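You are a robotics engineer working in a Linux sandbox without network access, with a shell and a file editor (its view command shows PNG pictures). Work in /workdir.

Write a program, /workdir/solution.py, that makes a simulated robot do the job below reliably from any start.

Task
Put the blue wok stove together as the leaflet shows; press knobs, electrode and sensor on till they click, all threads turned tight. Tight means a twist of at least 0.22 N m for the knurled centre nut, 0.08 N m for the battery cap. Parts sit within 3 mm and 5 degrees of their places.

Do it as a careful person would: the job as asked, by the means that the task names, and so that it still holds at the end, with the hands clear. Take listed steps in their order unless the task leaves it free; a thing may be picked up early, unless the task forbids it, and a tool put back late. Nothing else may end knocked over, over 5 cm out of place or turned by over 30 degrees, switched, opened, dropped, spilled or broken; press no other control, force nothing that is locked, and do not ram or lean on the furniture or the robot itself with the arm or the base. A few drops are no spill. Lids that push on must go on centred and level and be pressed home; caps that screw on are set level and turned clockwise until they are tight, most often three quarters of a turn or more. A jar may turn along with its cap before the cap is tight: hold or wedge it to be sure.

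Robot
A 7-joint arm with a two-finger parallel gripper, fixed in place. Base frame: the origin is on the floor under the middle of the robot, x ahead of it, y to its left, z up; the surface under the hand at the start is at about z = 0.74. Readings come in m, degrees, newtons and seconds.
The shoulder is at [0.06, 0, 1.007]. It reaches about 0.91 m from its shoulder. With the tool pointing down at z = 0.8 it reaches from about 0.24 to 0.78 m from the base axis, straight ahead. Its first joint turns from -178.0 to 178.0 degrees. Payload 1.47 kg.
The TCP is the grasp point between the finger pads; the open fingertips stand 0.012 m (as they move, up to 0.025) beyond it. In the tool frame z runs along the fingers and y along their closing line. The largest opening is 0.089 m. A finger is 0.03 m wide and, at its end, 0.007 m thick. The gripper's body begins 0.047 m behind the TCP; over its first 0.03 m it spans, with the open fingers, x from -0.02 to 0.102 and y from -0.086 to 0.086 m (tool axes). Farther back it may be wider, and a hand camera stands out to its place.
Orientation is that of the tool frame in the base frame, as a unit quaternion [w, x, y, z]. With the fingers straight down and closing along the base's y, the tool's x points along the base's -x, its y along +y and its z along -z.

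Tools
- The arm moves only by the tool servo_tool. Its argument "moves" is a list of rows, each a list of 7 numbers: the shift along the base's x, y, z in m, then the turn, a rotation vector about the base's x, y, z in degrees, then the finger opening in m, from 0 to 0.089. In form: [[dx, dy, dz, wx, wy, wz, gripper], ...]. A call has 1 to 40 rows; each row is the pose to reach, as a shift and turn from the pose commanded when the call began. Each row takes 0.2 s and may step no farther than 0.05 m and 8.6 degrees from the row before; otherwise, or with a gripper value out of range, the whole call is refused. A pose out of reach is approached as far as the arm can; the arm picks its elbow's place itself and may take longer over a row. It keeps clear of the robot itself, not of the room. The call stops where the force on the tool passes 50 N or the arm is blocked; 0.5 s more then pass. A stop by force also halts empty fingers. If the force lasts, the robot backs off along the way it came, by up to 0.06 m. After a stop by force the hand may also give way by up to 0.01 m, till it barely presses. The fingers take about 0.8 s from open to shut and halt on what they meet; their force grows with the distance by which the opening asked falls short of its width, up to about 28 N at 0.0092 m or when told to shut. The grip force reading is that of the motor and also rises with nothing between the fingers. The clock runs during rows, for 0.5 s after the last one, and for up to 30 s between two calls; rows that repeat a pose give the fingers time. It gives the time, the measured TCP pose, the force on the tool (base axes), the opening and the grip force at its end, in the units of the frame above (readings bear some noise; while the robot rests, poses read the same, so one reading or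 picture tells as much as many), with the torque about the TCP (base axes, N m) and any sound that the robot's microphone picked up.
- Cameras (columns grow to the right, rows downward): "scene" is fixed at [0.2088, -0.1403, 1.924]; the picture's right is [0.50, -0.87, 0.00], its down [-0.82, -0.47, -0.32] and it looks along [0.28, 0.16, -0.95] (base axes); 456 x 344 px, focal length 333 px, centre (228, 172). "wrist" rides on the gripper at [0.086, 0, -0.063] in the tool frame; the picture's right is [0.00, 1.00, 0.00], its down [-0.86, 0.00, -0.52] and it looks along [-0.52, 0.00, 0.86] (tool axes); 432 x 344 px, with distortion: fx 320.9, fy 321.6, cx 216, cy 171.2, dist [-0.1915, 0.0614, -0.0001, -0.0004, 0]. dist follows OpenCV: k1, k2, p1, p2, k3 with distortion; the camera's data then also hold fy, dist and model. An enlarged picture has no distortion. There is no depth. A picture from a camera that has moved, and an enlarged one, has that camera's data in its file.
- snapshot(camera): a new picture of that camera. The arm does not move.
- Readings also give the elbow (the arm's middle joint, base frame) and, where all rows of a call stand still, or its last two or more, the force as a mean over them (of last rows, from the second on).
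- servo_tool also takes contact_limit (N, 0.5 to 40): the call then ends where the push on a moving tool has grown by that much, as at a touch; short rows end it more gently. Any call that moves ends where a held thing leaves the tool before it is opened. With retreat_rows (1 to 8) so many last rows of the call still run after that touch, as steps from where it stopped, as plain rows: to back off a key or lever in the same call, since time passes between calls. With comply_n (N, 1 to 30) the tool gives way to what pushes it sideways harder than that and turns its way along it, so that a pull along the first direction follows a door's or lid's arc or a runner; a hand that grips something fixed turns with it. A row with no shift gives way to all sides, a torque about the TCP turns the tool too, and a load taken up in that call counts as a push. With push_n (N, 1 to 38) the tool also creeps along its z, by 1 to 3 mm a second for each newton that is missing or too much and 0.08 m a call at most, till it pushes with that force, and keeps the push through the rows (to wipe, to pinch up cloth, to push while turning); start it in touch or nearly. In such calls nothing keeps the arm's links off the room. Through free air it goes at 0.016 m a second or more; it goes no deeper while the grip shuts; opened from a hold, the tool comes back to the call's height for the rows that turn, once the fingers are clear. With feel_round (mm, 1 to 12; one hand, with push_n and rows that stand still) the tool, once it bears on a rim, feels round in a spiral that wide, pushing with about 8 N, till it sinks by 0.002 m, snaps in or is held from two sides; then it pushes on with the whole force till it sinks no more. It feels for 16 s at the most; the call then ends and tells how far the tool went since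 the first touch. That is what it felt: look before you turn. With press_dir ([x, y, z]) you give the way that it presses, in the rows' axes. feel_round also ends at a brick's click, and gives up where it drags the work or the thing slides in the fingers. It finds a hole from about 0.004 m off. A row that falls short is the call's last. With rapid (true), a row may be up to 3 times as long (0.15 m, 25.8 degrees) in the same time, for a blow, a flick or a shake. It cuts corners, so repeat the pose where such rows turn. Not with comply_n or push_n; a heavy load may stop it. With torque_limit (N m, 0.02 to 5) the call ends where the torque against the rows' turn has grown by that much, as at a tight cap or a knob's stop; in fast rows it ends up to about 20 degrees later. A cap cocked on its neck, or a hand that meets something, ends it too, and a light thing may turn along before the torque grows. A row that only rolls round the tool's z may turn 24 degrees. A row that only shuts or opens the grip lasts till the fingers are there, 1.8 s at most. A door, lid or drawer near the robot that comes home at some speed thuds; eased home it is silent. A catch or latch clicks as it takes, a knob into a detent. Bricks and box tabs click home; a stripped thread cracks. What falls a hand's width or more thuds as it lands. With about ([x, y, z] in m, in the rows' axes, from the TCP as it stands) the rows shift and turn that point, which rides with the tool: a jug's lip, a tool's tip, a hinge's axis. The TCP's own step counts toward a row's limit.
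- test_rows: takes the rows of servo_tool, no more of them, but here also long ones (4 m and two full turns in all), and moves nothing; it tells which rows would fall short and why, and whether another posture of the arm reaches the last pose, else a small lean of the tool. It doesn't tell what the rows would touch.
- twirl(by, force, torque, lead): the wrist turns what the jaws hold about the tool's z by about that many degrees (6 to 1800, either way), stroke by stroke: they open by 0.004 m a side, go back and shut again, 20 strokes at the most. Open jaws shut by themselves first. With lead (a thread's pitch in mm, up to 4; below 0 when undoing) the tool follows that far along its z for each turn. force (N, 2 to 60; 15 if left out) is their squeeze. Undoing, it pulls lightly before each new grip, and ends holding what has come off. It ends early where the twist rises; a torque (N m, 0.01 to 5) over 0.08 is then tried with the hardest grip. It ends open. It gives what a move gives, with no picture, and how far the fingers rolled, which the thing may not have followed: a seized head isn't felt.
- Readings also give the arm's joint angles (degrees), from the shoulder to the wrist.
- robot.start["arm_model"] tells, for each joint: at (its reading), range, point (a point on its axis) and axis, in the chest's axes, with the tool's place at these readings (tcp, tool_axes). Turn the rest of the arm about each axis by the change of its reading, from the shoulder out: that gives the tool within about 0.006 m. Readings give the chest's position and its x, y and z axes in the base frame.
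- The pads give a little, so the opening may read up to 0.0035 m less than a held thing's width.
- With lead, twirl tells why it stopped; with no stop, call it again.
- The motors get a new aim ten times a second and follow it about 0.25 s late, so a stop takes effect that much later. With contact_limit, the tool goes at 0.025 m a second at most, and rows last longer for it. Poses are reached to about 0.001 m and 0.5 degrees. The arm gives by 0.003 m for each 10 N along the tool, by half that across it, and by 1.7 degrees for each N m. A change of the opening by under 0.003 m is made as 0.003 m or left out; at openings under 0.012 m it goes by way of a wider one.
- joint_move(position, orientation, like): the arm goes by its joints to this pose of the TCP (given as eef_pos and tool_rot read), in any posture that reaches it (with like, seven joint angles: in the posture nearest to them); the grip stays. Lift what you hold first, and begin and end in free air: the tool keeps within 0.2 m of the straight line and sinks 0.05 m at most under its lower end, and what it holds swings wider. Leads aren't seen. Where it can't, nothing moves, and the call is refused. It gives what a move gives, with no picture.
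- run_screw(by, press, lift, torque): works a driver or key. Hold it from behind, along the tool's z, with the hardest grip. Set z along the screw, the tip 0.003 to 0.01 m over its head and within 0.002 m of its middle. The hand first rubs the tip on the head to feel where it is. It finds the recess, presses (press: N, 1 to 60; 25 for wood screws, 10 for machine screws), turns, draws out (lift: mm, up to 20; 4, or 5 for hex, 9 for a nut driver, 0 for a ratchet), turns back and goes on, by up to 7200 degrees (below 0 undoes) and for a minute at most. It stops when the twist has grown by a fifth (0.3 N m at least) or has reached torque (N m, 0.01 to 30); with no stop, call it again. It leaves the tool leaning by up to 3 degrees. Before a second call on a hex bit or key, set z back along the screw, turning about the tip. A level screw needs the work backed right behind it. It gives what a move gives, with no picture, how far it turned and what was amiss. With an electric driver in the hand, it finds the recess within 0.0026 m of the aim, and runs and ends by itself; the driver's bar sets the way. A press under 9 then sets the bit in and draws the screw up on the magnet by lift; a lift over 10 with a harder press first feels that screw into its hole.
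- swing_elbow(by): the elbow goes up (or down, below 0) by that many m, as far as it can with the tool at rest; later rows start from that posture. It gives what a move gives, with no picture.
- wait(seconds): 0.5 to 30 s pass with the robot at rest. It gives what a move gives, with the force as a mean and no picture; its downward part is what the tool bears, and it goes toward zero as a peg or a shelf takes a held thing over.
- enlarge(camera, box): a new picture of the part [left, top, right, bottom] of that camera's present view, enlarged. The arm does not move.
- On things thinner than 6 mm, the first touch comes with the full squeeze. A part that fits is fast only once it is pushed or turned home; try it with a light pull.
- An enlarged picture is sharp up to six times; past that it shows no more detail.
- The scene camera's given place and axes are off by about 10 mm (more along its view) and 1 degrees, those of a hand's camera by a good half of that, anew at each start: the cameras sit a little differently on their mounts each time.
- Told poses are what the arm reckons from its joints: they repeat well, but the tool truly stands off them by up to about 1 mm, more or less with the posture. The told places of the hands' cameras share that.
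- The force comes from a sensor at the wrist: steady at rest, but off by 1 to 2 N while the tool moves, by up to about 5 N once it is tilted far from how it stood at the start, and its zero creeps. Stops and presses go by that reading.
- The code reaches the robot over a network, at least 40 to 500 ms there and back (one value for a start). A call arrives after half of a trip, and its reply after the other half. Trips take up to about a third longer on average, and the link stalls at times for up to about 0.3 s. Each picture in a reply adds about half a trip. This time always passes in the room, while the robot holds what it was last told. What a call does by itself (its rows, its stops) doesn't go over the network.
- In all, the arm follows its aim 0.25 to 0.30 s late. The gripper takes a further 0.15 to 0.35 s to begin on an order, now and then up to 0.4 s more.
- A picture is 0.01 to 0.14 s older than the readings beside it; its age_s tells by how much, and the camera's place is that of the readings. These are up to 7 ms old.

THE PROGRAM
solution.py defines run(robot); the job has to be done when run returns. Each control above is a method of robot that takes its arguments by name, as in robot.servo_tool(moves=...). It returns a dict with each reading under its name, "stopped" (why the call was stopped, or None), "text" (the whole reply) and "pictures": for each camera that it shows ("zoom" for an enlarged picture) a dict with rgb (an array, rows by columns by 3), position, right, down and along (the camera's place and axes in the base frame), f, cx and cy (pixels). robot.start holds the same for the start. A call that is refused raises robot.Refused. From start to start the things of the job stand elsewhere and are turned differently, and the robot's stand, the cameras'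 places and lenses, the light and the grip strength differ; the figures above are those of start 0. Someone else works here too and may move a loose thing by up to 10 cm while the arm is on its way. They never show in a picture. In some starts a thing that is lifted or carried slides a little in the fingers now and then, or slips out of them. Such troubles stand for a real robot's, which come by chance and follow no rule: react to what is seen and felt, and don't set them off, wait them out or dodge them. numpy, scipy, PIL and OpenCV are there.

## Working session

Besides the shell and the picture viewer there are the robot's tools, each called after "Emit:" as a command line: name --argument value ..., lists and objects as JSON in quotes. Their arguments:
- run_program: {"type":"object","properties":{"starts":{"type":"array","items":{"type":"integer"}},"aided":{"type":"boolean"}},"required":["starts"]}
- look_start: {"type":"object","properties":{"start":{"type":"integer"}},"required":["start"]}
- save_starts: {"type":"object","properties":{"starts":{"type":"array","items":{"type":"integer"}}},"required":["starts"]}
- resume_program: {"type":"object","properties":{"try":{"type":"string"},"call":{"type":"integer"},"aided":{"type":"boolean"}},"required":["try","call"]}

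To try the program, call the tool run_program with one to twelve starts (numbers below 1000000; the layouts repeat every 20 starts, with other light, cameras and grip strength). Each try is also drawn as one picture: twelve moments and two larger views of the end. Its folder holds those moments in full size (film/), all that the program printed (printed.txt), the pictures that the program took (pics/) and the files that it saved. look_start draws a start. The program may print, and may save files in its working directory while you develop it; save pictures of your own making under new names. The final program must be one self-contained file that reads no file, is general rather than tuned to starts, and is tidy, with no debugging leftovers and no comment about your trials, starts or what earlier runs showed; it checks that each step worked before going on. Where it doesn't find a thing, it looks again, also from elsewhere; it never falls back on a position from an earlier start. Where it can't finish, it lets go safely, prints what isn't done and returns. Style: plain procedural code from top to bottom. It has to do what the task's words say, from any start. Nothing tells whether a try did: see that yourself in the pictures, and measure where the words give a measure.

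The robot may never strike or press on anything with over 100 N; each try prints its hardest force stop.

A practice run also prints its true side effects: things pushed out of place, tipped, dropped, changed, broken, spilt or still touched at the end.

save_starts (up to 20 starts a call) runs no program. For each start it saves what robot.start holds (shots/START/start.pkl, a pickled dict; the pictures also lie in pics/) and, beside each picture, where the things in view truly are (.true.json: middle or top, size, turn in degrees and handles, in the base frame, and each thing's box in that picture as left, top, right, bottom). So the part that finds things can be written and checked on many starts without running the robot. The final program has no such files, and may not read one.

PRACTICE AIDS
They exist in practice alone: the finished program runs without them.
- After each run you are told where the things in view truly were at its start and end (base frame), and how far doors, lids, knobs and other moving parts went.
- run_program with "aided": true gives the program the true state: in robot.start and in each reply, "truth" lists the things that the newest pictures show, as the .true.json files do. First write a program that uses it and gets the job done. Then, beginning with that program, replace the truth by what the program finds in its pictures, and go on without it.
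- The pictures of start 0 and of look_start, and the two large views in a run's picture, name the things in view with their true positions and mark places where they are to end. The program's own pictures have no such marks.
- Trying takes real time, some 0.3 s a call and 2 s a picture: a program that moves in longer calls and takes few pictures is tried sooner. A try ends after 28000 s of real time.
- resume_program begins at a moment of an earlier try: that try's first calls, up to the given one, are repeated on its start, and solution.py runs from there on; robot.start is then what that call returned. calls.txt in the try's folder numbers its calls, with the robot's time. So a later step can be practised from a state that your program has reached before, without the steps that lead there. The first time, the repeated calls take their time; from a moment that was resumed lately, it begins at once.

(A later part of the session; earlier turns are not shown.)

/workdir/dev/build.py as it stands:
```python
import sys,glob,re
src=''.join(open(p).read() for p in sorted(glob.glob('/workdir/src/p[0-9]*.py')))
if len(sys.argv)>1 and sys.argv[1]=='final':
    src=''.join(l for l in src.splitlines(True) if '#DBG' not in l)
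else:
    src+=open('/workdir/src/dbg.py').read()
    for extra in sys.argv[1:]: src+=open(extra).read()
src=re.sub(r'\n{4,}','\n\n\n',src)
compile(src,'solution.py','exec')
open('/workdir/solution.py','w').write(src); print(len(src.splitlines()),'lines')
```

```bash
cd /workdir && python3 dev/sum.py 046 2>&1 | cut -c1-330 | head -70
```

```text
# 046_start174 The stove is put together. END 1171.8 cpu 75 MB 319
   knob 3: FINAL knob 3:[0.1, 55.8, -0.9]/0
# 046_start175 The stove is put together. END 1098.0 cpu 73 MB 313
   knob 3: FINAL nut:? battery:?
# 046_start176 The stove is put together. END 1222.5 cpu 77 MB 308
   nut: PLAN None | PLAN | PLAN
   support 3: side [1.9 1.64 -0.23] 1.3 0.7 TRUE [-1.28 -0.88 -0.12] tilt 0 z [12, 115]
   support 4: side [2.12 1.45 -0.16] 1.1 0.69 TRUE [-0.69 -0.84 -0.19] tilt 0 z [12, 115]
   battery cap: PLAN None | PLAN | PLAN
   knob 3: FINAL nut:? battery:?
# 046_start177 The stove is put together. END 1143.6 cpu 76 MB 313
   battery cap: PLAN None | PLAN | PLAN
   knob 3: FINAL
# 046_start178 The stove is put together. END 1174.6 cpu 87 MB 306
   nut: hover [-1.43 3.63 0.] 0.0 TRUE [60.84 -7.49 -0.5] tilt 0 z [0, 21] | LOST nut [567.63 -92.14 740.] [(([627., -96., 10.]), 'tilt', 0)] | found nut [(([627.63, -96.43, 0.]), 0.84)] | PLAN
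   burner cap: PLAN None | PLAN | PLAN
   shield: slide [0.3, 0.2, -1.7, -0.5, -0.6, 0.1] [0.81, 0.81] T[-0.7, 0.5, -2.7, 1.0]
   support 2: NOT ARRIVED [0.45 -1.24 -1.7 -0.2 -0.16 0.34] [-33.9, 35.1, 9.9, 79.0, -6.0, 65.9, -22.9]
   knob 3: FINAL collar:? knob 1:[2.3, -55.5, -0.9]/0
# 046_start179 The stove is put together. END 1171.4 cpu 78 MB 307
   shield: slide [0.0, 0.1, 5.8, -1.0, 0.1, 0.2] [0.56, 0.7] T[1.4, 0.2, 0.3, 1.0]
   support 2: low[-1.0, 0.0] h4.8
   support 4: NOT ARRIVED [0.19 0.07 0.4 -0.23 0.2 0.6] [-34.3, 48.4, 2.1, 56.5, -0.9, 75.2, -30.4]
   battery cap: PLAN None | PLAN | hover [0.23 0.65 0.] 0.33 TRUE [1.47 0.77 0.] tilt 0 z [0, 34] | PLAN
   knob 2: hover [1.26 4.06 0.] 0.01 TRUE [95.72 204.25 46.12] tilt 0 z [46, 68] | LOST knob 2 [519.06 -207.31 740.] [(([616., 1., 57.]), 'tilt', 0), (([502., -378., 11.]), 'tilt', 0), (([571., -208., 11.]), 'tilt', 0)] | found knob 2 [(([569.59, -208.12, 0.]), 0.8)] | PLAN
   knob 3: FINAL nut:? battery:?
# 046_start180 The stove is put together. END 1312.2 cpu 74 MB 313
   shield: low[0.0, 0.0] h2.6
   knob 3: FINAL nut:?
# 046_start181 The stove is put together. END 1425.7 cpu 81 MB 312
   burner: stopped: stopped in row 7: the held thing left the tool; the commanded pose is now the measured one [-0.3 -0.3 0.] | LOST burner [562.5 -238.2 774.8] [(([563., -237., 14.]), 'tilt', 0)] | found burner [(([562.48, -239.22, 0.]), 0.86)] | PLAN | hover [-3.5 -5.09 0.] 0.0 TRUE [80.06 -9.69 0.] tilt 0 z [0, 28] | LOST bur
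   large ring: stopped: stopped in row 5: the held thing left the tool; the commanded pose is now the measured one [0.1 -0.4 0.2] | INTERRUPTED [-260.36 -345.46 14.25 0.15 0.23 -68.89] 0.0 | LOST large ring [416.01 407.46 863.49] [(([383., 426., 13.]), 'tilt', 0)] | found large ring [(([383.89, 424.08, 0.]), 0.72)] | PLAN
   support 1: low[-1.0, 0.0] h11.8
   support 2: ended [-1.26 1.79 -1.1] 3.2 0.77 TRUE [0.42 1.95 0.75] tilt 3 z [37, 145] | PLAN | STRAIGHTENED [-0.39 -0.21 0.64 0.17 0.12 -0.08] [-0.1 0. -0.2]
   knob 3: FINAL nut:? battery:?
# 046_start182 The stove is put together. END 1156.3 cpu 77 MB 312
   pan: hover [5.15 -4.5 0.] 0.05 TRUE [18.55 -39.25 0.] tilt 0 z [0, 18] | LOST pan [512.34 -91.25 740.] [(([536., -135., 9.]), 'tilt', 0)] | found pan [(([536.54, -135.76, 0.]), 0.93)] | PLAN
   knob 3: FINAL nut:? support 4:[1.0, -1.6, -0.4]/0 battery:? knob 2:[-41.9, -36.7, -0.9]/0
# 046_start183 The stove is put together. END 1297.9 cpu 77 MB 313
   shield: NOT ARRIVED [-0.14 0.72 0.23 -0.65 -0.26 0.04] [19.5, 51.8, 11.7, 60.2, -10.4, 69.3, 5.6]
   support 4: side [1.43 4.06 -0.18] 1.1 0.76 TRUE [0.23 -1.73 -0.17] tilt 0 z [12, 115]
   battery cap: PLAN None | PLAN | PLAN
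   knob 3: FINAL collar:? knob 3:[1.5, 56.8, -0.9]/0
# 046_start184 The stove is put together. END 1173.8 cpu 79 MB 312
   collar: hover [5.08 -1.51 0.] 0.01 TRUE [29.83 -53. 0.] tilt 0 z [0, 18] | LOST collar [563.13 -209.5 740.] [(([598., -264., 9.]), 'tilt', 0)] | found collar [(([598.42, -262.51, 0.]), 0.84)] | PLAN
   support 3: side [2.88 1.7 -0.29] 1.4 0.74 TRUE [-1.59 -1.45 -0.06] tilt 0 z [12, 115]
   support 4: side [3.05 2.09 -0.16] 0.9 0.72 TRUE [-1.5 -1.23 -0.19] tilt 0 z [12, 115]
   knob 3: FINAL nut:? battery:? knob 1:[-37.7, -40.9, -0.9]/0
# 046_start185 The stove is put together. END 1144.3 cpu 78 MB 390
   pan: slide [0.0, 0.0, 6.8, 1.3, 0.6, 0.0] [0.24, 0.7] T[-0.3, -0.7, 0.1, 2.0]
   large ring: slide [-0.2, 0.1, 9.0, -1.0, -0.1, -0.0] [0.15, 0.72] T[-0.5, -0.9, -0.5, 1.0]
   knob 3: FINAL collar:? knob 2:[0.0, 56.0, -0.9]/0
```

```bash
cd /workdir && python3 dev/build.py final && python3 dev/lint.py 100 && grep -n -i "dbg\|trace(\|truth\|pickle\|open(\|trial\|earlier\|todo" solution.py; grep -n "^import\|^from\|^class \|print(" solution.py; sed -n 1,32p solution.py; sed -n '/^def feeling_pattern/,/^def set_down/p' solution.py; cp solution.py tmp/solution_run047.py; rm -rf tmp/src_run047; cp -r src tmp/src_run047
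```

```text
2046 lines
undefined set()
state never read set() never set set()
6:from types import SimpleNamespace
8:import cv2
9:import numpy as np
10:from scipy.optimize import least_squares
11:from scipy.spatial import cKDTree
12:from scipy.spatial.transform import Rotation
2041:        print("The robot refused a call:", refusal)
2046:    print("Not done: " + ", ".join(undone) if undone else "The stove is put together.")
"""Puts the blue wok stove together as its leaflet shows.

Everything is measured with the wrist camera, by fitting models of the parts to its pictures.
Lengths are in mm and angles in degrees; a pose is a 4 x 4 matrix in the robot's base frame.
"""
from types import SimpleNamespace

import cv2
import numpy as np
from scipy.optimize import least_squares
from scipy.spatial import cKDTree
from scipy.spatial.transform import Rotation

TABLE = 740.0


# ---------------------------------------------------------------------------------------------
# Poses
# ---------------------------------------------------------------------------------------------

def turn(vector):
    """The rotation matrix of a rotation vector."""
    return Rotation.from_rotvec(vector, degrees=True).as_matrix()


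def turn_between(a, b):
    """The rotation vector that takes the axes of pose a to those of pose b."""
    return Rotation.from_matrix(b[:3, :3] @ a[:3, :3].T).as_rotvec(degrees=True)


def pose(place=(0, 0, 0), yaw=0.0, axes=np.eye(3)):
    """A pose at a place, with the given axes turned by yaw about the vertical."""
def feeling_pattern(name, seat):
    """The poses round its seat at which a part is tried in turn, if it meets a rim."""
    if is_flat(name):
        return [seat @ pose((x, y, 0))
                for y in (0, 2, -2) for x in (-1, 2, 5, 8, -4, -7, -10, -13, 11, 14)]
    return [seat] * 2 + [pose(radius * towards(hand_yaw(state.hand) + angle)) @ seat
                         for radius in (1.3, 2.6, 3.9) for angle in (0, 180, 90, 270)]


def hand_for(name, seat):
    """The hand's pose that brings a held part to a seat; a round part keeps its turn."""
    if not is_flat(name):
        seat = seat @ pose(yaw=heading((inverse(seat) @ state.hand @ state.in_hand)[:3, 0]))
    return seat @ inverse(state.in_hand)


def off_centre(name):
    """Whether a part sits so askew in the fingers that the wrist cannot turn it on its axis."""
    middle = apply(state.in_hand, state.things[name].form.middle)
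    return length(middle[:2]) > 1.5 or tilt(state.in_hand) < 177.5


def carry(name, hand, depth):
    """Take a held part to where it hangs over a seat that lies some depth down.

    A support comes down a little outside of that, as its foot may have swung towards the shield.
    """
    over = raised(hand, depth + 22)
    if is_flat(name):
        over = raised(pose(14 * (hand @ state.in_hand)[:3, 0]) @ hand, depth + 3 + UNSEEN_SLIDE)
    arrived_there = travel(over, name)
    return still_held(name) and arrived_there


def settle_in_slot(name, seat):
    """If a slot hems in a held support's foot, let it swing the support upright; tells if so."""
    begin, across, hand = state.hand, seat[:3, 1], hand_for(name, seat)
    pushes = [across @ move(pose(shift * across) @ begin, 2)["ft_force"] for shift in (5, -5)]
    hemmed_in = pushes[1] - pushes[0] > 2.5
    move(raised(hand, begin[2, 3] - hand[2, 3]) if hemmed_in else begin, 2)
    if hemmed_in:
        move(raised(hand, -4), 2, contact_limit=spec_of(name).touch)
    return hemmed_in


def lower(name, seat, depth, give=0.0):
    """Let a held part down to a seat, trying all round it if the part meets a rim.

    The camera sees only the edge of a held support and cannot tell how it has slid or swung, so
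    unless that goes straight home, the hand feels whether its foot is in the slot.
    """
    unseen_slide = UNSEEN_SLIDE if is_flat(name) else 0
    for attempt, aim in enumerate(feeling_pattern(name, seat)):
        if attempt and not is_flat(name):
            measure_slide(name, look())
        hand = hand_for(name, aim)
        move_exactly(raised(hand, depth + 3 + unseen_slide))
        for _ in range(2):
            if not holding() or state.hand[2, 3] < hand[2, 3] + give + 2.5:
                break
            move(raised(hand, -4), 2, contact_limit=spec_of(name).touch)
        height = state.hand[2, 3] - hand[2, 3] - give
        seated = height < 2.5
        if is_flat(name) and holding() and (attempt or not seated):
            seated = height < depth - 2 and settle_in_slot(name, seat)
        if not still_held(name):
            return False
        if seated:
            return True
        move(raised(state.hand, hand[2, 3] + depth + 4 + unseen_slide - state.hand[2, 3]), 5)
    return False


def set_down(name, seat, hand):
```

```bash
cd /workdir && cmp solution.py tmp/solution_run047.py && wc -l solution.py && python3 -c "import ast;ast.parse(open('solution.py').read());print('ok')" && ls
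```

```text
2046 solution.py
ok
dev
pics
runs
shots
solution.py
src
start0
tmp
```

Emit:
run_program --starts '[186,187,188,189,190,191,192,193,194,195,196,197]' --aided false

```text
start 186: the program ran to its end; ended at 1245 s after 594 calls; force stops 0; side effects: none; picture: runs/047_start186/film.png
truly, at the start (base frame, m): wok stove body middle [0.465, -0.284, 0.792], turned -141.0 degrees; drip pan middle [0.521, 0.002, 0.749], turned -131.0 degrees; air collar middle [0.61, -0.078, 0.749], turned -127.0 degrees; burner body middle [0.317, -0.482, 0.754], turned -145.0 degrees; large flame ring middle [0.681, 0.116, 0.753], turned -153.0 degrees; small flame ring middle [0.633, -0.173, 0.75], turned -101.0 degrees; burner cap middle [0.284, -0.153, 0.748], turned -130.0 degrees; wind shield middle [0.82, -0.095, 0.77], turned -114.0 degrees; igniter battery middle [0.285, -0.342, 0.765], turned 122.0 degrees; pan support middle [0.284, -0.612, 0.803], turned -60.0 degrees; pan support middle [0.253, -0.63, 0.803], turned -60.0 degrees; pan support middle [0.222, -0.648, 0.803], turned -60.0 degrees; pan support middle [0.191, -0.666, 0.803], turned -60.0 degrees; knurled centre nut middle [0.227, -0.21, 0.75], turned -130.0 degrees; battery cap middle [0.017, -0.406, 0.757], turned -175.0 degrees; valve knob middle [0.187, -0.529, 0.751], turned 107.0 degrees
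truly, at the end (base frame, m): wok stove body middle [0.465, -0.284, 0.792], turned -141.0 degrees; drip pan middle [0.481, -0.304, 0.795], turned -168.0 degrees; burner body middle [0.48, -0.303, 0.821], turned -120.0 degrees; large flame ring middle [0.481, -0.304, 0.832], turned 86.0 degrees; small flame ring middle [0.481, -0.303, 0.833], turned -102.0 degrees; burner cap middle [0.481, -0.304, 0.857], turned -132.0 degrees; wind shield middle [0.481, -0.303, 0.81], turned -85.0 degrees; pan support middle [0.577, -0.315, 0.831], turned -6.0 degrees; pan support middle [0.47, -0.4, 0.831], turned -96.0 degrees; pan support middle [0.492, -0.208, 0.831], turned 84.0 degrees; pan support middle [0.385, -0.293, 0.831], turned 174.0 degrees; spark electrode middle [0.542, -0.255, 0.82], turned -26.0 degrees; flame sensor middle [0.42, -0.353, 0.82], turned -21.0 degrees; battery cap middle [0.317, -0.236, 0.821], turned -84.0 degrees; valve knob middle [0.407, -0.165, 0.797], turned 80.0 degrees; valve knob middle [0.363, -0.2, 0.797], turned -80.0 degrees
The stove is put together.

start 187: the program ran to its end; ended at 1190 s after 644 calls; force stops 0; side effects: none; picture: runs/047_start187/film.png
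truly, at the start (base frame, m): wok stove body middle [0.455, 0.032, 0.792], turned -89.0 degrees; drip pan middle [0.344, 0.257, 0.749], turned -102.0 degrees; air collar middle [0.52, 0.2, 0.749], turned 27.0 degrees; burner body middle [0.552, -0.195, 0.754], turned -78.0 degrees; large flame ring middle [0.357, 0.502, 0.753], turned -164.0 degrees; small flame ring middle [0.664, 0.215, 0.75], turned 6.0 degrees; burner cap middle [0.446, -0.413, 0.748], turned -136.0 degrees; wind shield middle [0.557, 0.417, 0.77], turned -96.0 degrees; igniter battery middle [0.712, -0.352, 0.765], turned -124.0 degrees; pan support middle [0.555, -0.35, 0.803], turned 18.0 degrees; pan support middle [0.566, -0.384, 0.803], turned 18.0 degrees; pan support middle [0.577, -0.418, 0.803], turned 18.0 degrees; pan support middle [0.589, -0.453, 0.803], turned 18.0 degrees; knurled centre nut middle [0.377, -0.435, 0.75], turned 126.0 degrees; battery cap middle [0.333, -0.361, 0.757], turned 79.0 degrees; valve knob middle [0.43, -0.156, 0.751], turned -70.0 degrees
truly, at the end (base frame, m): wok stove body middle [0.454, 0.032, 0.792], turned -89.0 degrees; drip pan middle [0.481, 0.032, 0.795], turned -127.0 degrees; burner body middle [0.481, 0.033, 0.821], turned -52.0 degrees; large flame ring middle [0.481, 0.033, 0.832], turned 91.0 degrees; small flame ring middle [0.48, 0.032, 0.833], turned -78.0 degrees; burner cap middle [0.481, 0.032, 0.857], turned -35.0 degrees; wind shield middle [0.481, 0.032, 0.81], turned -149.0 degrees; pan support middle [0.548, 0.102, 0.831], turned 46.0 degrees; pan support middle [0.55, -0.034, 0.831], turned -44.0 degrees; pan support middle [0.41, 0.1, 0.831], turned 136.0 degrees; pan support middle [0.413, -0.037, 0.831], turned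 -134.0 degrees; spark electrode middle [0.479, 0.11, 0.82], turned 26.0 degrees; flame sensor middle [0.482, -0.046, 0.82], turned -149.0 degrees; battery cap middle [0.327, -0.057, 0.821], turned -178.0 degrees; valve knob middle [0.325, 0.058, 0.797], turned 26.0 degrees; valve knob middle [0.324, 0.114, 0.797], turned 62.0 degrees
The stove is put together.

start 188: the program ran to its end; ended at 1287 s after 601 calls; force stops 0; side effects: none; picture: runs/047_start188/film.png
truly, at the start (base frame, m): wok stove body middle [0.399, -0.286, 0.792], turned -135.0 degrees; drip pan middle [0.507, -0.081, 0.749], turned -139.0 degrees; air collar middle [0.489, 0.051, 0.749], turned 135.0 degrees; burner body middle [0.307, -0.49, 0.754], turned -143.0 degrees; large flame ring middle [0.616, 0.126, 0.753], turned -93.0 degrees; small flame ring middle [0.573, -0.22, 0.75], turned -132.0 degrees; burner cap middle [0.324, -0.714, 0.748], turned 167.0 degrees; wind shield middle [0.77, -0.128, 0.77], turned 31.0 degrees; igniter battery middle [0.14, -0.351, 0.765], turned -67.0 degrees; pan support middle [0.2, -0.546, 0.803], turned -38.0 degrees; pan support middle [0.178, -0.574, 0.803], turned -38.0 degrees; pan support middle [0.156, -0.602, 0.803], turned -38.0 degrees; pan support middle [0.134, -0.631, 0.803], turned -38.0 degrees; knurled centre nut middle [0.022, -0.671, 0.75], turned -115.0 degrees; spark electrode middle [0.053, -0.43, 0.776], turned -98.0 degrees; flame sensor middle [0.046, -0.479, 0.776], turned -98.0 degrees
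truly, at the end (base frame, m): wok stove body middle [0.399, -0.285, 0.792], turned -135.0 degrees; drip pan middle [0.417, -0.304, 0.795], turned -159.0 degrees; burner body middle [0.417, -0.305, 0.821], turned -118.0 degrees; large flame ring middle [0.418, -0.304, 0.832], turned -68.0 degrees; small flame ring middle [0.417, -0.304, 0.833], turned 168.0 degrees; burner cap middle [0.418, -0.304, 0.857], turned -162.0 degrees; wind shield middle [0.418, -0.303, 0.81], turned -10.0 degrees; pan support middle [0.514, -0.304, 0.831], turned 0.0 degrees; pan support middle [0.417, -0.4, 0.831], turned -90.0 degrees; pan support middle [0.417, -0.207, 0.831], turned 90.0 degrees; pan support middle [0.321, -0.304, 0.831], turned 180.0 degrees; spark electrode middle [0.472, -0.249, 0.82], turned 40.0 degrees; flame sensor middle [0.362, -0.359, 0.82], turned -141.0 degrees; battery cap middle [0.247, -0.255, 0.821], turned 46.0 degrees; valve knob middle [0.368, -0.134, 0.797], turned 124.0 degrees; valve knob middle [0.328, -0.174, 0.797], turned -54.0 degrees
The stove is put together.

start 189: the program ran to its end; ended at 1178 s after 600 calls; force stops 0; side effects: none; picture: runs/047_start189/film.png
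truly, at the start (base frame, m): wok stove body middle [0.525, 0.074, 0.792], turned -89.0 degrees; drip pan middle [0.415, 0.311, 0.749], turned -82.0 degrees; air collar middle [0.66, 0.241, 0.749], turned 76.0 degrees; burner body middle [0.662, -0.135, 0.754], turned -2.0 degrees; large flame ring middle [0.434, 0.479, 0.753], turned 108.0 degrees; small flame ring middle [0.574, 0.249, 0.75], turned 109.0 degrees; burner cap middle [0.496, -0.171, 0.748], turned 51.0 degrees; wind shield middle [0.673, 0.454, 0.77], turned -19.0 degrees; pan support middle [0.663, -0.282, 0.803], turned 11.0 degrees; pan support middle [0.67, -0.317, 0.803], turned 11.0 degrees; pan support middle [0.677, -0.353, 0.803], turned 11.0 degrees; pan support middle [0.684, -0.388, 0.803], turned 11.0 degrees; knurled centre nut middle [0.398, -0.403, 0.75], turned -66.0 degrees; battery cap middle [0.526, -0.443, 0.757], turned 79.0 degrees; valve knob middle [0.411, -0.333, 0.751], turned -49.0 degrees; valve knob middle [0.484, -0.386, 0.751], turned -109.0 degrees
truly, at the end (base frame, m): wok stove body middle [0.525, 0.074, 0.792], turned -89.0 degrees; drip pan middle [0.551, 0.074, 0.795], turned -106.0 degrees; burner body middle [0.551, 0.075, 0.821], turned 23.0 degrees; large flame ring middle [0.551, 0.074, 0.832], turned -11.0 degrees; small flame ring middle [0.551, 0.075, 0.833], turned -20.0 degrees; burner cap middle [0.551, 0.075, 0.857], turned 83.0 degrees; wind shield middle [0.552, 0.075, 0.81], turned -34.0 degrees; pan support middle [0.618, 0.144, 0.831], turned 46.0 degrees; pan support middle [0.62, 0.007, 0.831], turned -45.0 degrees; pan support middle [0.482, 0.142, 0.831], turned 136.0 degrees; pan support middle [0.484, 0.005, 0.831], turned -134.0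 degrees; spark electrode middle [0.55, 0.153, 0.82], turned 50.0 degrees; flame sensor middle [0.552, -0.003, 0.82], turned 35.0 degrees; battery cap middle [0.397, -0.013, 0.821], turned 171.0 degrees; valve knob middle [0.396, 0.046, 0.797], turned 46.0 degrees; valve knob middle [0.396, 0.102, 0.797], turned -118.0 degrees
The stove is put together.

start 190: the program ran to its end; ended at 1247 s after 642 calls; force stops 0; side effects: none; picture: runs/047_start190/film.png
truly, at the start (base frame, m): wok stove body middle [0.478, 0.135, 0.792], turned -91.0 degrees; drip pan middle [0.425, 0.374, 0.749], turned -112.0 degrees; air collar middle [0.342, 0.494, 0.749], turned 2.0 degrees; burner body middle [0.536, -0.076, 0.754], turned -92.0 degrees; large flame ring middle [0.387, 0.635, 0.753], turned -86.0 degrees; small flame ring middle [0.606, 0.317, 0.75], turned -42.0 degrees; burner cap middle [0.399, -0.031, 0.748], turned 17.0 degrees; wind shield middle [0.718, 0.52, 0.77], turned -136.0 degrees; igniter battery middle [0.347, -0.104, 0.765], turned -62.0 degrees; pan support middle [0.693, -0.202, 0.803], turned -22.0 degrees; pan support middle [0.679, -0.235, 0.803], turned -22.0 degrees; pan support middle [0.665, -0.268, 0.803], turned -22.0 degrees; pan support middle [0.652, -0.302, 0.803], turned -22.0 degrees; spark electrode middle [0.529, -0.18, 0.776], turned -107.0 degrees; flame sensor middle [0.515, -0.227, 0.776], turned -107.0 degrees; battery cap middle [0.296, -0.053, 0.757], turned 115.0 degrees
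truly, at the end (base frame, m): wok stove body middle [0.478, 0.135, 0.792], turned -91.0 degrees; drip pan middle [0.503, 0.134, 0.795], turned -139.0 degrees; burner body middle [0.505, 0.135, 0.821], turned -61.0 degrees; large flame ring middle [0.505, 0.135, 0.832], turned -150.0 degrees; small flame ring middle [0.504, 0.135, 0.833], turned -34.0 degrees; burner cap middle [0.504, 0.134, 0.857], turned 96.0 degrees; wind shield middle [0.506, 0.133, 0.81], turned -96.0 degrees; pan support middle [0.437, 0.204, 0.831], turned 134.0 degrees; pan support middle [0.572, 0.065, 0.831], turned -46.0 degrees; pan support middle [0.574, 0.202, 0.831], turned 44.0 degrees; pan support middle [0.435, 0.068, 0.831], turned -136.0 degrees; spark electrode middle [0.506, 0.212, 0.82], turned 6.0 degrees; flame sensor middle [0.503, 0.056, 0.82], turned 9.0 degrees; battery cap middle [0.348, 0.051, 0.821], turned 166.0 degrees; valve knob middle [0.351, 0.222, 0.797], turned -126.0 degrees; valve knob middle [0.35, 0.166, 0.797], turned 172.0 degrees
The stove is put together.

start 191: the program ran to its end; ended at 507 s after 552 calls; force stops 0; side effects: none; picture: runs/047_start191/film.png
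truly, at the start (base frame, m): wok stove body middle [0.434, -0.321, 0.792], turned -135.0 degrees; drip pan middle [0.527, -0.113, 0.749], turned -140.0 degrees; air collar middle [0.413, -0.082, 0.749], turned 131.0 degrees; burner body middle [0.399, -0.714, 0.754], turned -40.0 degrees; large flame ring middle [0.654, 0.116, 0.753], turned 38.0 degrees; small flame ring middle [0.613, -0.213, 0.75], turned -140.0 degrees; burner cap middle [0.256, -0.381, 0.748], turned -104.0 degrees; wind shield middle [0.787, -0.15, 0.77], turned -132.0 degrees; pan support middle [0.258, -0.612, 0.803], turned -45.0 degrees; pan support middle [0.232, -0.638, 0.803], turned -45.0 degrees; pan support middle [0.207, -0.663, 0.803], turned -45.0 degrees; pan support middle [0.181, -0.689, 0.803], turned -45.0 degrees; spark electrode middle [0.127, -0.389, 0.776], turned -117.0 degrees; battery cap middle [0.176, -0.495, 0.757], turned 81.0 degrees; valve knob middle [0.356, -0.554, 0.751], turned -140.0 degrees; valve knob middle [0.282, -0.536, 0.751], turned 107.0 degrees
truly, at the end (base frame, m): wok stove body middle [0.434, -0.321, 0.792], turned -135.0 degrees; drip pan middle [0.452, -0.34, 0.795], turned -155.0 degrees; air collar middle [0.453, -0.339, 0.798], turned 96.0 degrees; burner body middle [0.474, -0.602, 0.754], turned 64.0 degrees; large flame ring middle [0.654, 0.116, 0.753], turned 38.0 degrees; small flame ring middle [0.613, -0.213, 0.75], turned -140.0 degrees; burner cap middle [0.256, -0.381, 0.748], turned -104.0 degrees; wind shield middle [0.787, -0.15, 0.77], turned -132.0 degrees; pan support middle [0.258, -0.612, 0.803], turned -45.0 degrees; pan support middle [0.232, -0.638, 0.803], turned -45.0 degrees; pan support middle [0.207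, -0.663, 0.803], turned -45.0 degrees; pan support middle [0.181, -0.689, 0.803], turned -45.0 degrees; knurled centre nut middle [0.127, -0.756, 0.75], turned 39.0 degrees; flame sensor middle [0.103, -0.434, 0.776], turned -117.0 degrees; battery cap middle [0.176, -0.495, 0.757], turned 81.0 degrees; valve knob middle [0.356, -0.554, 0.751], turned -140.0 degrees
Not done: burner, nut, large ring, small ring, burner cap, electrode, sensor, shield, support 1, support 2, support 3, support 4, battery, battery cap, knob 1, knob 2, knob 3

start 192: the program ran to its end; ended at 2677 s after 1572 calls; force stops 0; side effects: none; picture: runs/047_start192/film.png
truly, at the start (base frame, m): wok stove body middle [0.508, 0.027, 0.792], turned -89.0 degrees; drip pan middle [0.363, 0.259, 0.749], turned -87.0 degrees; air collar middle [0.54, 0.225, 0.749], turned 48.0 degrees; burner body middle [0.558, -0.182, 0.754], turned -87.0 degrees; large flame ring middle [0.39, 0.473, 0.753], turned 147.0 degrees; small flame ring middle [0.627, 0.22, 0.75], turned -74.0 degrees; burner cap middle [0.47, -0.322, 0.748], turned -100.0 degrees; wind shield middle [0.697, 0.439, 0.77], turned 46.0 degrees; igniter battery middle [0.427, -0.134, 0.765], turned 163.0 degrees; pan support middle [0.619, -0.301, 0.803], turned -8.0 degrees; pan support middle [0.614, -0.337, 0.803], turned -8.0 degrees; pan support middle [0.609, -0.373, 0.803], turned -8.0 degrees; pan support middle [0.604, -0.408, 0.803], turned -8.0 degrees; knurled centre nut middle [0.423, -0.181, 0.75], turned -116.0 degrees; spark electrode middle [0.383, -0.28, 0.776], turned -92.0 degrees; battery cap middle [0.353, -0.452, 0.757], turned 154.0 degrees
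truly, at the end (base frame, m): wok stove body middle [0.508, 0.027, 0.792], turned -89.0 degrees; drip pan middle [0.534, 0.027, 0.795], turned -111.0 degrees; burner body middle [0.535, 0.027, 0.821], turned -67.0 degrees; large flame ring middle [0.535, 0.028, 0.832], turned 38.0 degrees; small flame ring middle [0.535, 0.027, 0.833], turned -119.0 degrees; burner cap middle [0.535, 0.027, 0.857], turned -38.0 degrees; wind shield middle [0.535, 0.027, 0.81], turned 43.0 degrees; igniter battery middle [0.427, -0.134, 0.765], turned 163.0 degrees; pan support middle [0.601, 0.097, 0.831], turned 47.0 degrees; pan support middle [0.604, -0.04, 0.831], turned -44.0 degrees; pan support middle [0.607, -0.383, 0.814], turned -8.0 degrees; pan support middle [0.604, -0.408, 0.803], turned -8.0 degrees; spark electrode middle [0.533, 0.105, 0.82], turned 45.0 degrees; flame sensor middle [0.536, -0.051, 0.82], turned -134.0 degrees; battery cap middle [0.353, -0.452, 0.757], turned 154.0 degrees; valve knob middle [0.361, -0.167, 0.751], turned -87.0 degrees
Not done: support 3, support 4, battery, battery cap, knob 1, knob 2, knob 3

start 193: the program ran to its end; ended at 1277 s after 592 calls; force stops 0; side effects: none; picture: runs/047_start193/film.png
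truly, at the start (base frame, m): wok stove body middle [0.5, 0.043, 0.792], turned -92.0 degrees; drip pan middle [0.401, 0.283, 0.749], turned -97.0 degrees; air collar middle [0.507, 0.259, 0.749], turned -89.0 degrees; burner body middle [0.565, -0.172, 0.754], turned -6.0 degrees; large flame ring middle [0.353, 0.445, 0.753], turned -81.0 degrees; small flame ring middle [0.602, 0.25, 0.75], turned -48.0 degrees; burner cap middle [0.409, -0.158, 0.748], turned 75.0 degrees; wind shield middle [0.674, 0.466, 0.77], turned -29.0 degrees; igniter battery middle [0.3, -0.233, 0.765], turned 144.0 degrees; pan support middle [0.706, -0.295, 0.803], turned -31.0 degrees; pan support middle [0.687, -0.326, 0.803], turned -31.0 degrees; pan support middle [0.669, -0.357, 0.803], turned -31.0 degrees; pan support middle [0.65, -0.388, 0.803], turned -31.0 degrees; battery cap middle [0.334, -0.307, 0.757], turned 87.0 degrees; valve knob middle [0.323, -0.157, 0.751], turned -164.0 degrees; valve knob middle [0.533, -0.418, 0.751], turned 7.0 degrees
truly, at the end (base frame, m): wok stove body middle [0.5, 0.043, 0.792], turned -92.0 degrees; drip pan middle [0.526, 0.042, 0.795], turned -124.0 degrees; burner body middle [0.526, 0.041, 0.821], turned 18.0 degrees; large flame ring middle [0.526, 0.041, 0.832], turned -71.0 degrees; small flame ring middle [0.526, 0.042, 0.833], turned -70.0 degrees; burner cap middle [0.526, 0.041, 0.857], turned 103.0 degrees; wind shield middle [0.526, 0.041, 0.81], turned -41.0 degrees; pan support middle [0.456, -0.024, 0.831], turned -137.0 degrees; pan support middle [0.46, 0.112, 0.831], turned 133.0 degrees; pan support middle [0.597, 0.108, 0.831], turned 43.0 degrees; pan support middle [0.592, -0.029, 0.831], turned -47.0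 degrees; spark electrode middle [0.529, 0.12, 0.82], turned 33.0 degrees; flame sensor middle [0.523, -0.036, 0.82], turned -142.0 degrees; battery cap middle [0.368, -0.039, 0.821], turned -176.0 degrees; valve knob middle [0.372, 0.076, 0.797], turned 175.0 degrees; valve knob middle [0.374, 0.132, 0.797], turned 101.0 degrees
The stove is put together.

start 194: the program ran to its end; ended at 1159 s after 604 calls; force stops 0; side effects: none; picture: runs/047_start194/film.png
truly, at the start (base frame, m): wok stove body middle [0.484, 0.23, 0.792], turned -90.0 degrees; drip pan middle [0.357, 0.447, 0.749], turned -84.0 degrees; air collar middle [0.693, 0.309, 0.749], turned -2.0 degrees; burner body middle [0.546, 0.016, 0.754], turned -105.0 degrees; large flame ring middle [0.379, 0.605, 0.753], turned 177.0 degrees; small flame ring middle [0.493, 0.465, 0.75], turned -82.0 degrees; burner cap middle [0.388, 0.037, 0.748], turned -168.0 degrees; wind shield middle [0.693, 0.61, 0.77], turned 174.0 degrees; igniter battery middle [0.688, 0.117, 0.765], turned 48.0 degrees; pan support middle [0.67, -0.109, 0.803], turned 7.0 degrees; pan support middle [0.674, -0.145, 0.803], turned 7.0 degrees; pan support middle [0.678, -0.18, 0.803], turned 7.0 degrees; pan support middle [0.682, -0.216, 0.803], turned 7.0 degrees; knurled centre nut middle [0.689, 0.182, 0.75], turned -16.0 degrees; spark electrode middle [0.412, -0.045, 0.776], turned -82.0 degrees; flame sensor middle [0.419, -0.094, 0.776], turned -82.0 degrees
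truly, at the end (base frame, m): wok stove body middle [0.484, 0.23, 0.792], turned -90.0 degrees; drip pan middle [0.51, 0.229, 0.795], turned -113.0 degrees; burner body middle [0.51, 0.23, 0.821], turned -80.0 degrees; large flame ring middle [0.51, 0.23, 0.832], turned 142.0 degrees; small flame ring middle [0.51, 0.229, 0.833], turned -137.0 degrees; burner cap middle [0.51, 0.23, 0.857], turned -138.0 degrees; wind shield middle [0.51, 0.23, 0.81], turned 146.0 degrees; pan support middle [0.578, 0.299, 0.831], turned 45.0 degrees; pan support middle [0.579, 0.162, 0.831], turned -45.0 degrees; pan support middle [0.442, 0.298, 0.831], turned 135.0 degrees; pan support middle [0.441, 0.162, 0.831], turned -135.0 degrees; spark electrode middle [0.51, 0.308, 0.82], turned 15.0 degrees; flame sensor middle [0.51, 0.152, 0.82], turned 21.0 degrees; battery cap middle [0.355, 0.144, 0.821], turned 41.0 degrees; valve knob middle [0.355, 0.315, 0.797], turned 92.0 degrees; valve knob middle [0.355, 0.259, 0.797], turned -22.0 degrees
The stove is put together.

start 195: the program ran to its end; ended at 1274 s after 589 calls; force stops 0; side effects: none; picture: runs/047_start195/film.png
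truly, at the start (base frame, m): wok stove body middle [0.464, 0.017, 0.792], turned -88.0 degrees; drip pan middle [0.412, 0.305, 0.749], turned -107.0 degrees; air collar middle [0.526, 0.257, 0.749], turned -4.0 degrees; burner body middle [0.544, -0.191, 0.754], turned -91.0 degrees; large flame ring middle [0.361, 0.502, 0.753], turned -37.0 degrees; small flame ring middle [0.596, 0.198, 0.75], turned 79.0 degrees; burner cap middle [0.36, -0.161, 0.748], turned -154.0 degrees; wind shield middle [0.674, 0.425, 0.77], turned -10.0 degrees; igniter battery middle [0.482, -0.404, 0.765], turned -133.0 degrees; pan support middle [0.637, -0.289, 0.803], turned 6.0 degrees; pan support middle [0.641, -0.324, 0.803], turned 6.0 degrees; pan support middle [0.645, -0.36, 0.803], turned 6.0 degrees; pan support middle [0.649, -0.396, 0.803], turned 6.0 degrees; knurled centre nut middle [0.541, -0.478, 0.75], turned -39.0 degrees; spark electrode middle [0.373, -0.276, 0.776], turned -75.0 degrees; flame sensor middle [0.386, -0.324, 0.776], turned -75.0 degrees
truly, at the end (base frame, m): wok stove body middle [0.464, 0.017, 0.792], turned -88.0 degrees; drip pan middle [0.49, 0.018, 0.795], turned -129.0 degrees; burner body middle [0.491, 0.017, 0.821], turned -65.0 degrees; large flame ring middle [0.49, 0.018, 0.832], turned -95.0 degrees; small flame ring middle [0.49, 0.017, 0.833], turned 91.0 degrees; burner cap middle [0.49, 0.018, 0.857], turned -102.0 degrees; wind shield middle [0.49, 0.018, 0.81], turned -34.0 degrees; pan support middle [0.556, 0.088, 0.831], turned 47.0 degrees; pan support middle [0.561, -0.048, 0.831], turned -43.0 degrees; pan support middle [0.42, 0.084, 0.831], turned 137.0 degrees; pan support middle [0.425, -0.053, 0.831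], turned -133.0 degrees; spark electrode middle [0.488, 0.096, 0.82], turned 57.0 degrees; flame sensor middle [0.493, -0.06, 0.82], turned -118.0 degrees; battery cap middle [0.338, -0.073, 0.821], turned 59.0 degrees; valve knob middle [0.332, 0.097, 0.797], turned 113.0 degrees; valve knob middle [0.334, 0.041, 0.797], turned 128.0 degrees
The stove is put together.

start 196: the program ran to its end; ended at 1186 s after 641 calls; force stops 0; side effects: none; picture: runs/047_start196/film.png
truly, at the start (base frame, m): wok stove body middle [0.475, -0.275, 0.792], turned -135.0 degrees; drip pan middle [0.557, 0.008, 0.749], turned 112.0 degrees; air collar middle [0.358, -0.093, 0.749], turned -124.0 degrees; burner body middle [0.36, -0.469, 0.754], turned -164.0 degrees; large flame ring middle [0.713, 0.148, 0.753], turned -55.0 degrees; small flame ring middle [0.686, -0.223, 0.75], turned -129.0 degrees; burner cap middle [0.081, -0.635, 0.748], turned -128.0 degrees; wind shield middle [0.813, -0.108, 0.77], turned 154.0 degrees; pan support middle [0.273, -0.543, 0.803], turned -48.0 degrees; pan support middle [0.246, -0.567, 0.803], turned -48.0 degrees; pan support middle [0.219, -0.591, 0.803], turned -48.0 degrees; pan support middle [0.193, -0.615, 0.803], turned -48.0 degrees; knurled centre nut middle [0.214, -0.732, 0.75], turned 68.0 degrees; battery cap middle [0.337, -0.677, 0.757], turned 175.0 degrees; valve knob middle [0.005, -0.455, 0.751], turned -39.0 degrees; valve knob middle [0.058, -0.41, 0.751], turned 111.0 degrees
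truly, at the end (base frame, m): wok stove body middle [0.475, -0.275, 0.792], turned -135.0 degrees; drip pan middle [0.494, -0.294, 0.795], turned 82.0 degrees; burner body middle [0.494, -0.294, 0.821], turned -147.0 degrees; large flame ring middle [0.493, -0.293, 0.832], turned -147.0 degrees; small flame ring middle [0.494, -0.294, 0.833], turned 171.0 degrees; burner cap middle [0.494, -0.293, 0.857], turned -73.0 degrees; wind shield middle [0.493, -0.293, 0.81], turned -171.0 degrees; pan support middle [0.59, -0.294, 0.831], turned 0.0 degrees; pan support middle [0.494, -0.39, 0.831], turned -90.0 degrees; pan support middle [0.493, -0.197, 0.831], turned 90.0 degrees; pan support middle [0.397, -0.294, 0.831], turned 180.0 degrees; spark electrode middle [0.549, -0.238, 0.82], turned -2.0 degrees; flame sensor middle [0.438, -0.349, 0.82], turned 0.0 degrees; battery cap middle [0.323, -0.245, 0.821], turned -112.0 degrees; valve knob middle [0.444, -0.124, 0.797], turned -164.0 degrees; valve knob middle [0.365, -0.203, 0.797], turned 61.0 degrees
The stove is put together.

start 197: the program ran to its end; ended at 1156 s after 607 calls; force stops 0; side effects: none; picture: runs/047_start197/film.png
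truly, at the start (base frame, m): wok stove body middle [0.527, 0.072, 0.792], turned -90.0 degrees; drip pan middle [0.408, 0.298, 0.749], turned -87.0 degrees; air collar middle [0.544, 0.238, 0.749], turned -35.0 degrees; burner body middle [0.689, -0.147, 0.754], turned 2.0 degrees; large flame ring middle [0.422, 0.498, 0.753], turned -91.0 degrees; small flame ring middle [0.723, 0.305, 0.75], turned 60.0 degrees; burner cap middle [0.527, -0.108, 0.748], turned -85.0 degrees; wind shield middle [0.69, 0.482, 0.77], turned 72.0 degrees; igniter battery middle [0.519, -0.209, 0.765], turned -60.0 degrees; pan support middle [0.622, -0.261, 0.803], turned -2.0 degrees; pan support middle [0.62, -0.297, 0.803], turned -2.0 degrees; pan support middle [0.619, -0.333, 0.803], turned -2.0 degrees; pan support middle [0.618, -0.369, 0.803], turned -2.0 degrees; knurled centre nut middle [0.576, -0.181, 0.75], turned 31.0 degrees; spark electrode middle [0.446, -0.248, 0.776], turned -100.0 degrees; flame sensor middle [0.438, -0.297, 0.776], turned -100.0 degrees
truly, at the end (base frame, m): wok stove body middle [0.527, 0.072, 0.792], turned -90.0 degrees; drip pan middle [0.554, 0.072, 0.795], turned -111.0 degrees; burner body middle [0.554, 0.072, 0.821], turned 32.0 degrees; large flame ring middle [0.554, 0.072, 0.832], turned -140.0 degrees; small flame ring middle [0.554, 0.072, 0.833], turned 169.0 degrees; burner cap middle [0.554, 0.072, 0.857], turned -59.0 degrees; wind shield middle [0.553, 0.072, 0.81], turned 96.0 degrees; pan support middle [0.621, 0.14, 0.831], turned 45.0 degrees; pan support middle [0.622, 0.004, 0.831], turned -45.0 degrees; pan support middle [0.485, 0.141, 0.831], turned 135.0 degrees; pan support middle [0.485, 0.003, 0.831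], turned -135.0 degrees; spark electrode middle [0.553, 0.15, 0.82], turned 25.0 degrees; flame sensor middle [0.553, -0.006, 0.82], turned -150.0 degrees; battery cap middle [0.398, -0.014, 0.821], turned -77.0 degrees; valve knob middle [0.398, 0.157, 0.797], turned -180.0 degrees; valve knob middle [0.398, 0.101, 0.797], turned -122.0 degrees
The stove is put together.
```

```bash
cd /workdir && ls runs/047_start191 && cat runs/047_start191/printed.txt && echo ---- && cat runs/047_start192/printed.txt && echo && awk '{print}' runs/047_start191/calls.txt | sed -n 100,200p | cut -c1-160; ls dev; cat dev/strip.py
```

```text
calls.txt
film
film.png
pics
printed.txt
solution.py
Not done: burner, nut, large ring, small ring, burner cap, electrode, sensor, shield, support 1, support 2, support 3, support 4, battery, battery cap, knob 1, knob 2, knob 3
----
Not done: support 3, support 4, battery, battery cap, knob 1, knob 2, knob 3

100 148.2 s enlarge
101 148.4 s enlarge
102 148.6 s enlarge
103 151.1 s joint_move
104 151.2 s enlarge
105 151.4 s enlarge
106 151.6 s enlarge
107 151.8 s enlarge
108 155.5 s joint_move
109 155.6 s enlarge
110 155.8 s enlarge
111 155.9 s enlarge
112 156.2 s enlarge
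113 158.9 s joint_move
114 159.0 s enlarge
115 159.2 s enlarge
116 159.4 s enlarge
117 159.6 s enlarge
118 162.9 s joint_move
119 163.1 s enlarge
120 163.2 s enlarge
121 163.4 s enlarge
122 163.6 s enlarge
123 168.8 s joint_move
124 168.9 s enlarge
125 169.1 s enlarge
126 169.2 s enlarge
127 169.4 s enlarge
128 172.8 s joint_move
129 172.9 s enlarge
130 173.1 s enlarge
131 173.3 s enlarge
132 173.5 s enlarge
133 176.4 s joint_move
134 176.5 s enlarge
135 176.7 s enlarge
136 176.9 s enlarge
137 177.1 s enlarge
138 180.3 s joint_move
139 180.4 s enlarge
140 180.6 s enlarge
141 180.8 s enlarge
142 181.0 s enlarge
143 183.6 s joint_move
144 183.7 s enlarge
145 183.9 s enlarge
146 184.1 s enlarge
147 184.2 s enlarge
148 188.4 s joint_move
149 188.5 s enlarge
150 188.7 s enlarge
151 188.9 s enlarge
152 189.2 s enlarge
153 192.6 s joint_move
154 192.7 s enlarge
155 192.9 s enlarge
156 193.1 s enlarge
157 193.2 s enlarge
158 196.7 s joint_move
159 196.9 s enlarge
160 197.0 s enlarge
161 197.2 s enlarge
162 197.4 s enlarge
163 200.1 s joint_move
164 200.2 s enlarge
165 200.4 s enlarge
166 200.6 s enlarge
167 200.8 s enlarge
168 204.1 s joint_move
169 204.2 s enlarge
170 204.4 s enlarge
171 204.5 s enlarge
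172 204.7 s enlarge
173 209.7 s joint_move
174 209.8 s enlarge
175 210.0 s enlarge
176 210.2 s enlarge
177 210.3 s enlarge
178 213.8 s joint_move
179 213.9 s enlarge
180 214.0 s enlarge
181 214.2 s enlarge
182 214.4 s enlarge
183 217.2 s joint_move
184 217.3 s enlarge
185 217.5 s enlarge
186 217.7 s enlarge
187 217.9 s enlarge
188 221.1 s joint_move
189 221.2 s enlarge
190 221.4 s enlarge
191 221.6 s enlarge
192 221.8 s enlarge
193 224.3 s joint_move
194 224.4 s enlarge
195 224.6 s enlarge
196 224.7 s enlarge
197 224.9 s enlarge
198 229.2 s joint_move
199 229.3 s enlarge
200 229.5 s enlarge
build.py
ed.py
ends.py
kept.py
lib0.py
lint.py
m1.py
m2.py
m3.py
m4.py
m5.py
m6.py
m7.py
m8.py
margins.py
met.py
mont.py
off.py
plans.py
rec.sh
sheet.py
strip.py
sum.py
sup.sh
tr.sh
import sys, glob, os
from PIL import Image, ImageDraw
def strip(items, cols=6, W=266, H=212):
    sheet = Image.new('RGB', (cols * W, ((len(items) + cols - 1) // cols) * H))
    for i, f in enumerate(items):
        im = Image.open(f).convert('RGB'); im.thumbnail((W, H))
        ImageDraw.Draw(im).text((3, 3), f.split('start')[1].split('/')[0] + ' ' + os.path.basename(f)[:3], fill=(255, 255, 0))
        sheet.paste(im, ((i % cols) * W, (i // cols) * H))
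    sheet.save('tmp/sheet.png')
if __name__ == '__main__':
    items = []
    for a in sys.argv[2:]:
        st, lo, hi = map(int, a.split(':'))
        items += [f for f in sorted(glob.glob(f'runs/{sys.argv[1]}_start{st}/pics/*.png')) if lo <= int(os.path.basename(f)[:3]) <= hi]
    print(len(items)); strip(items)
```

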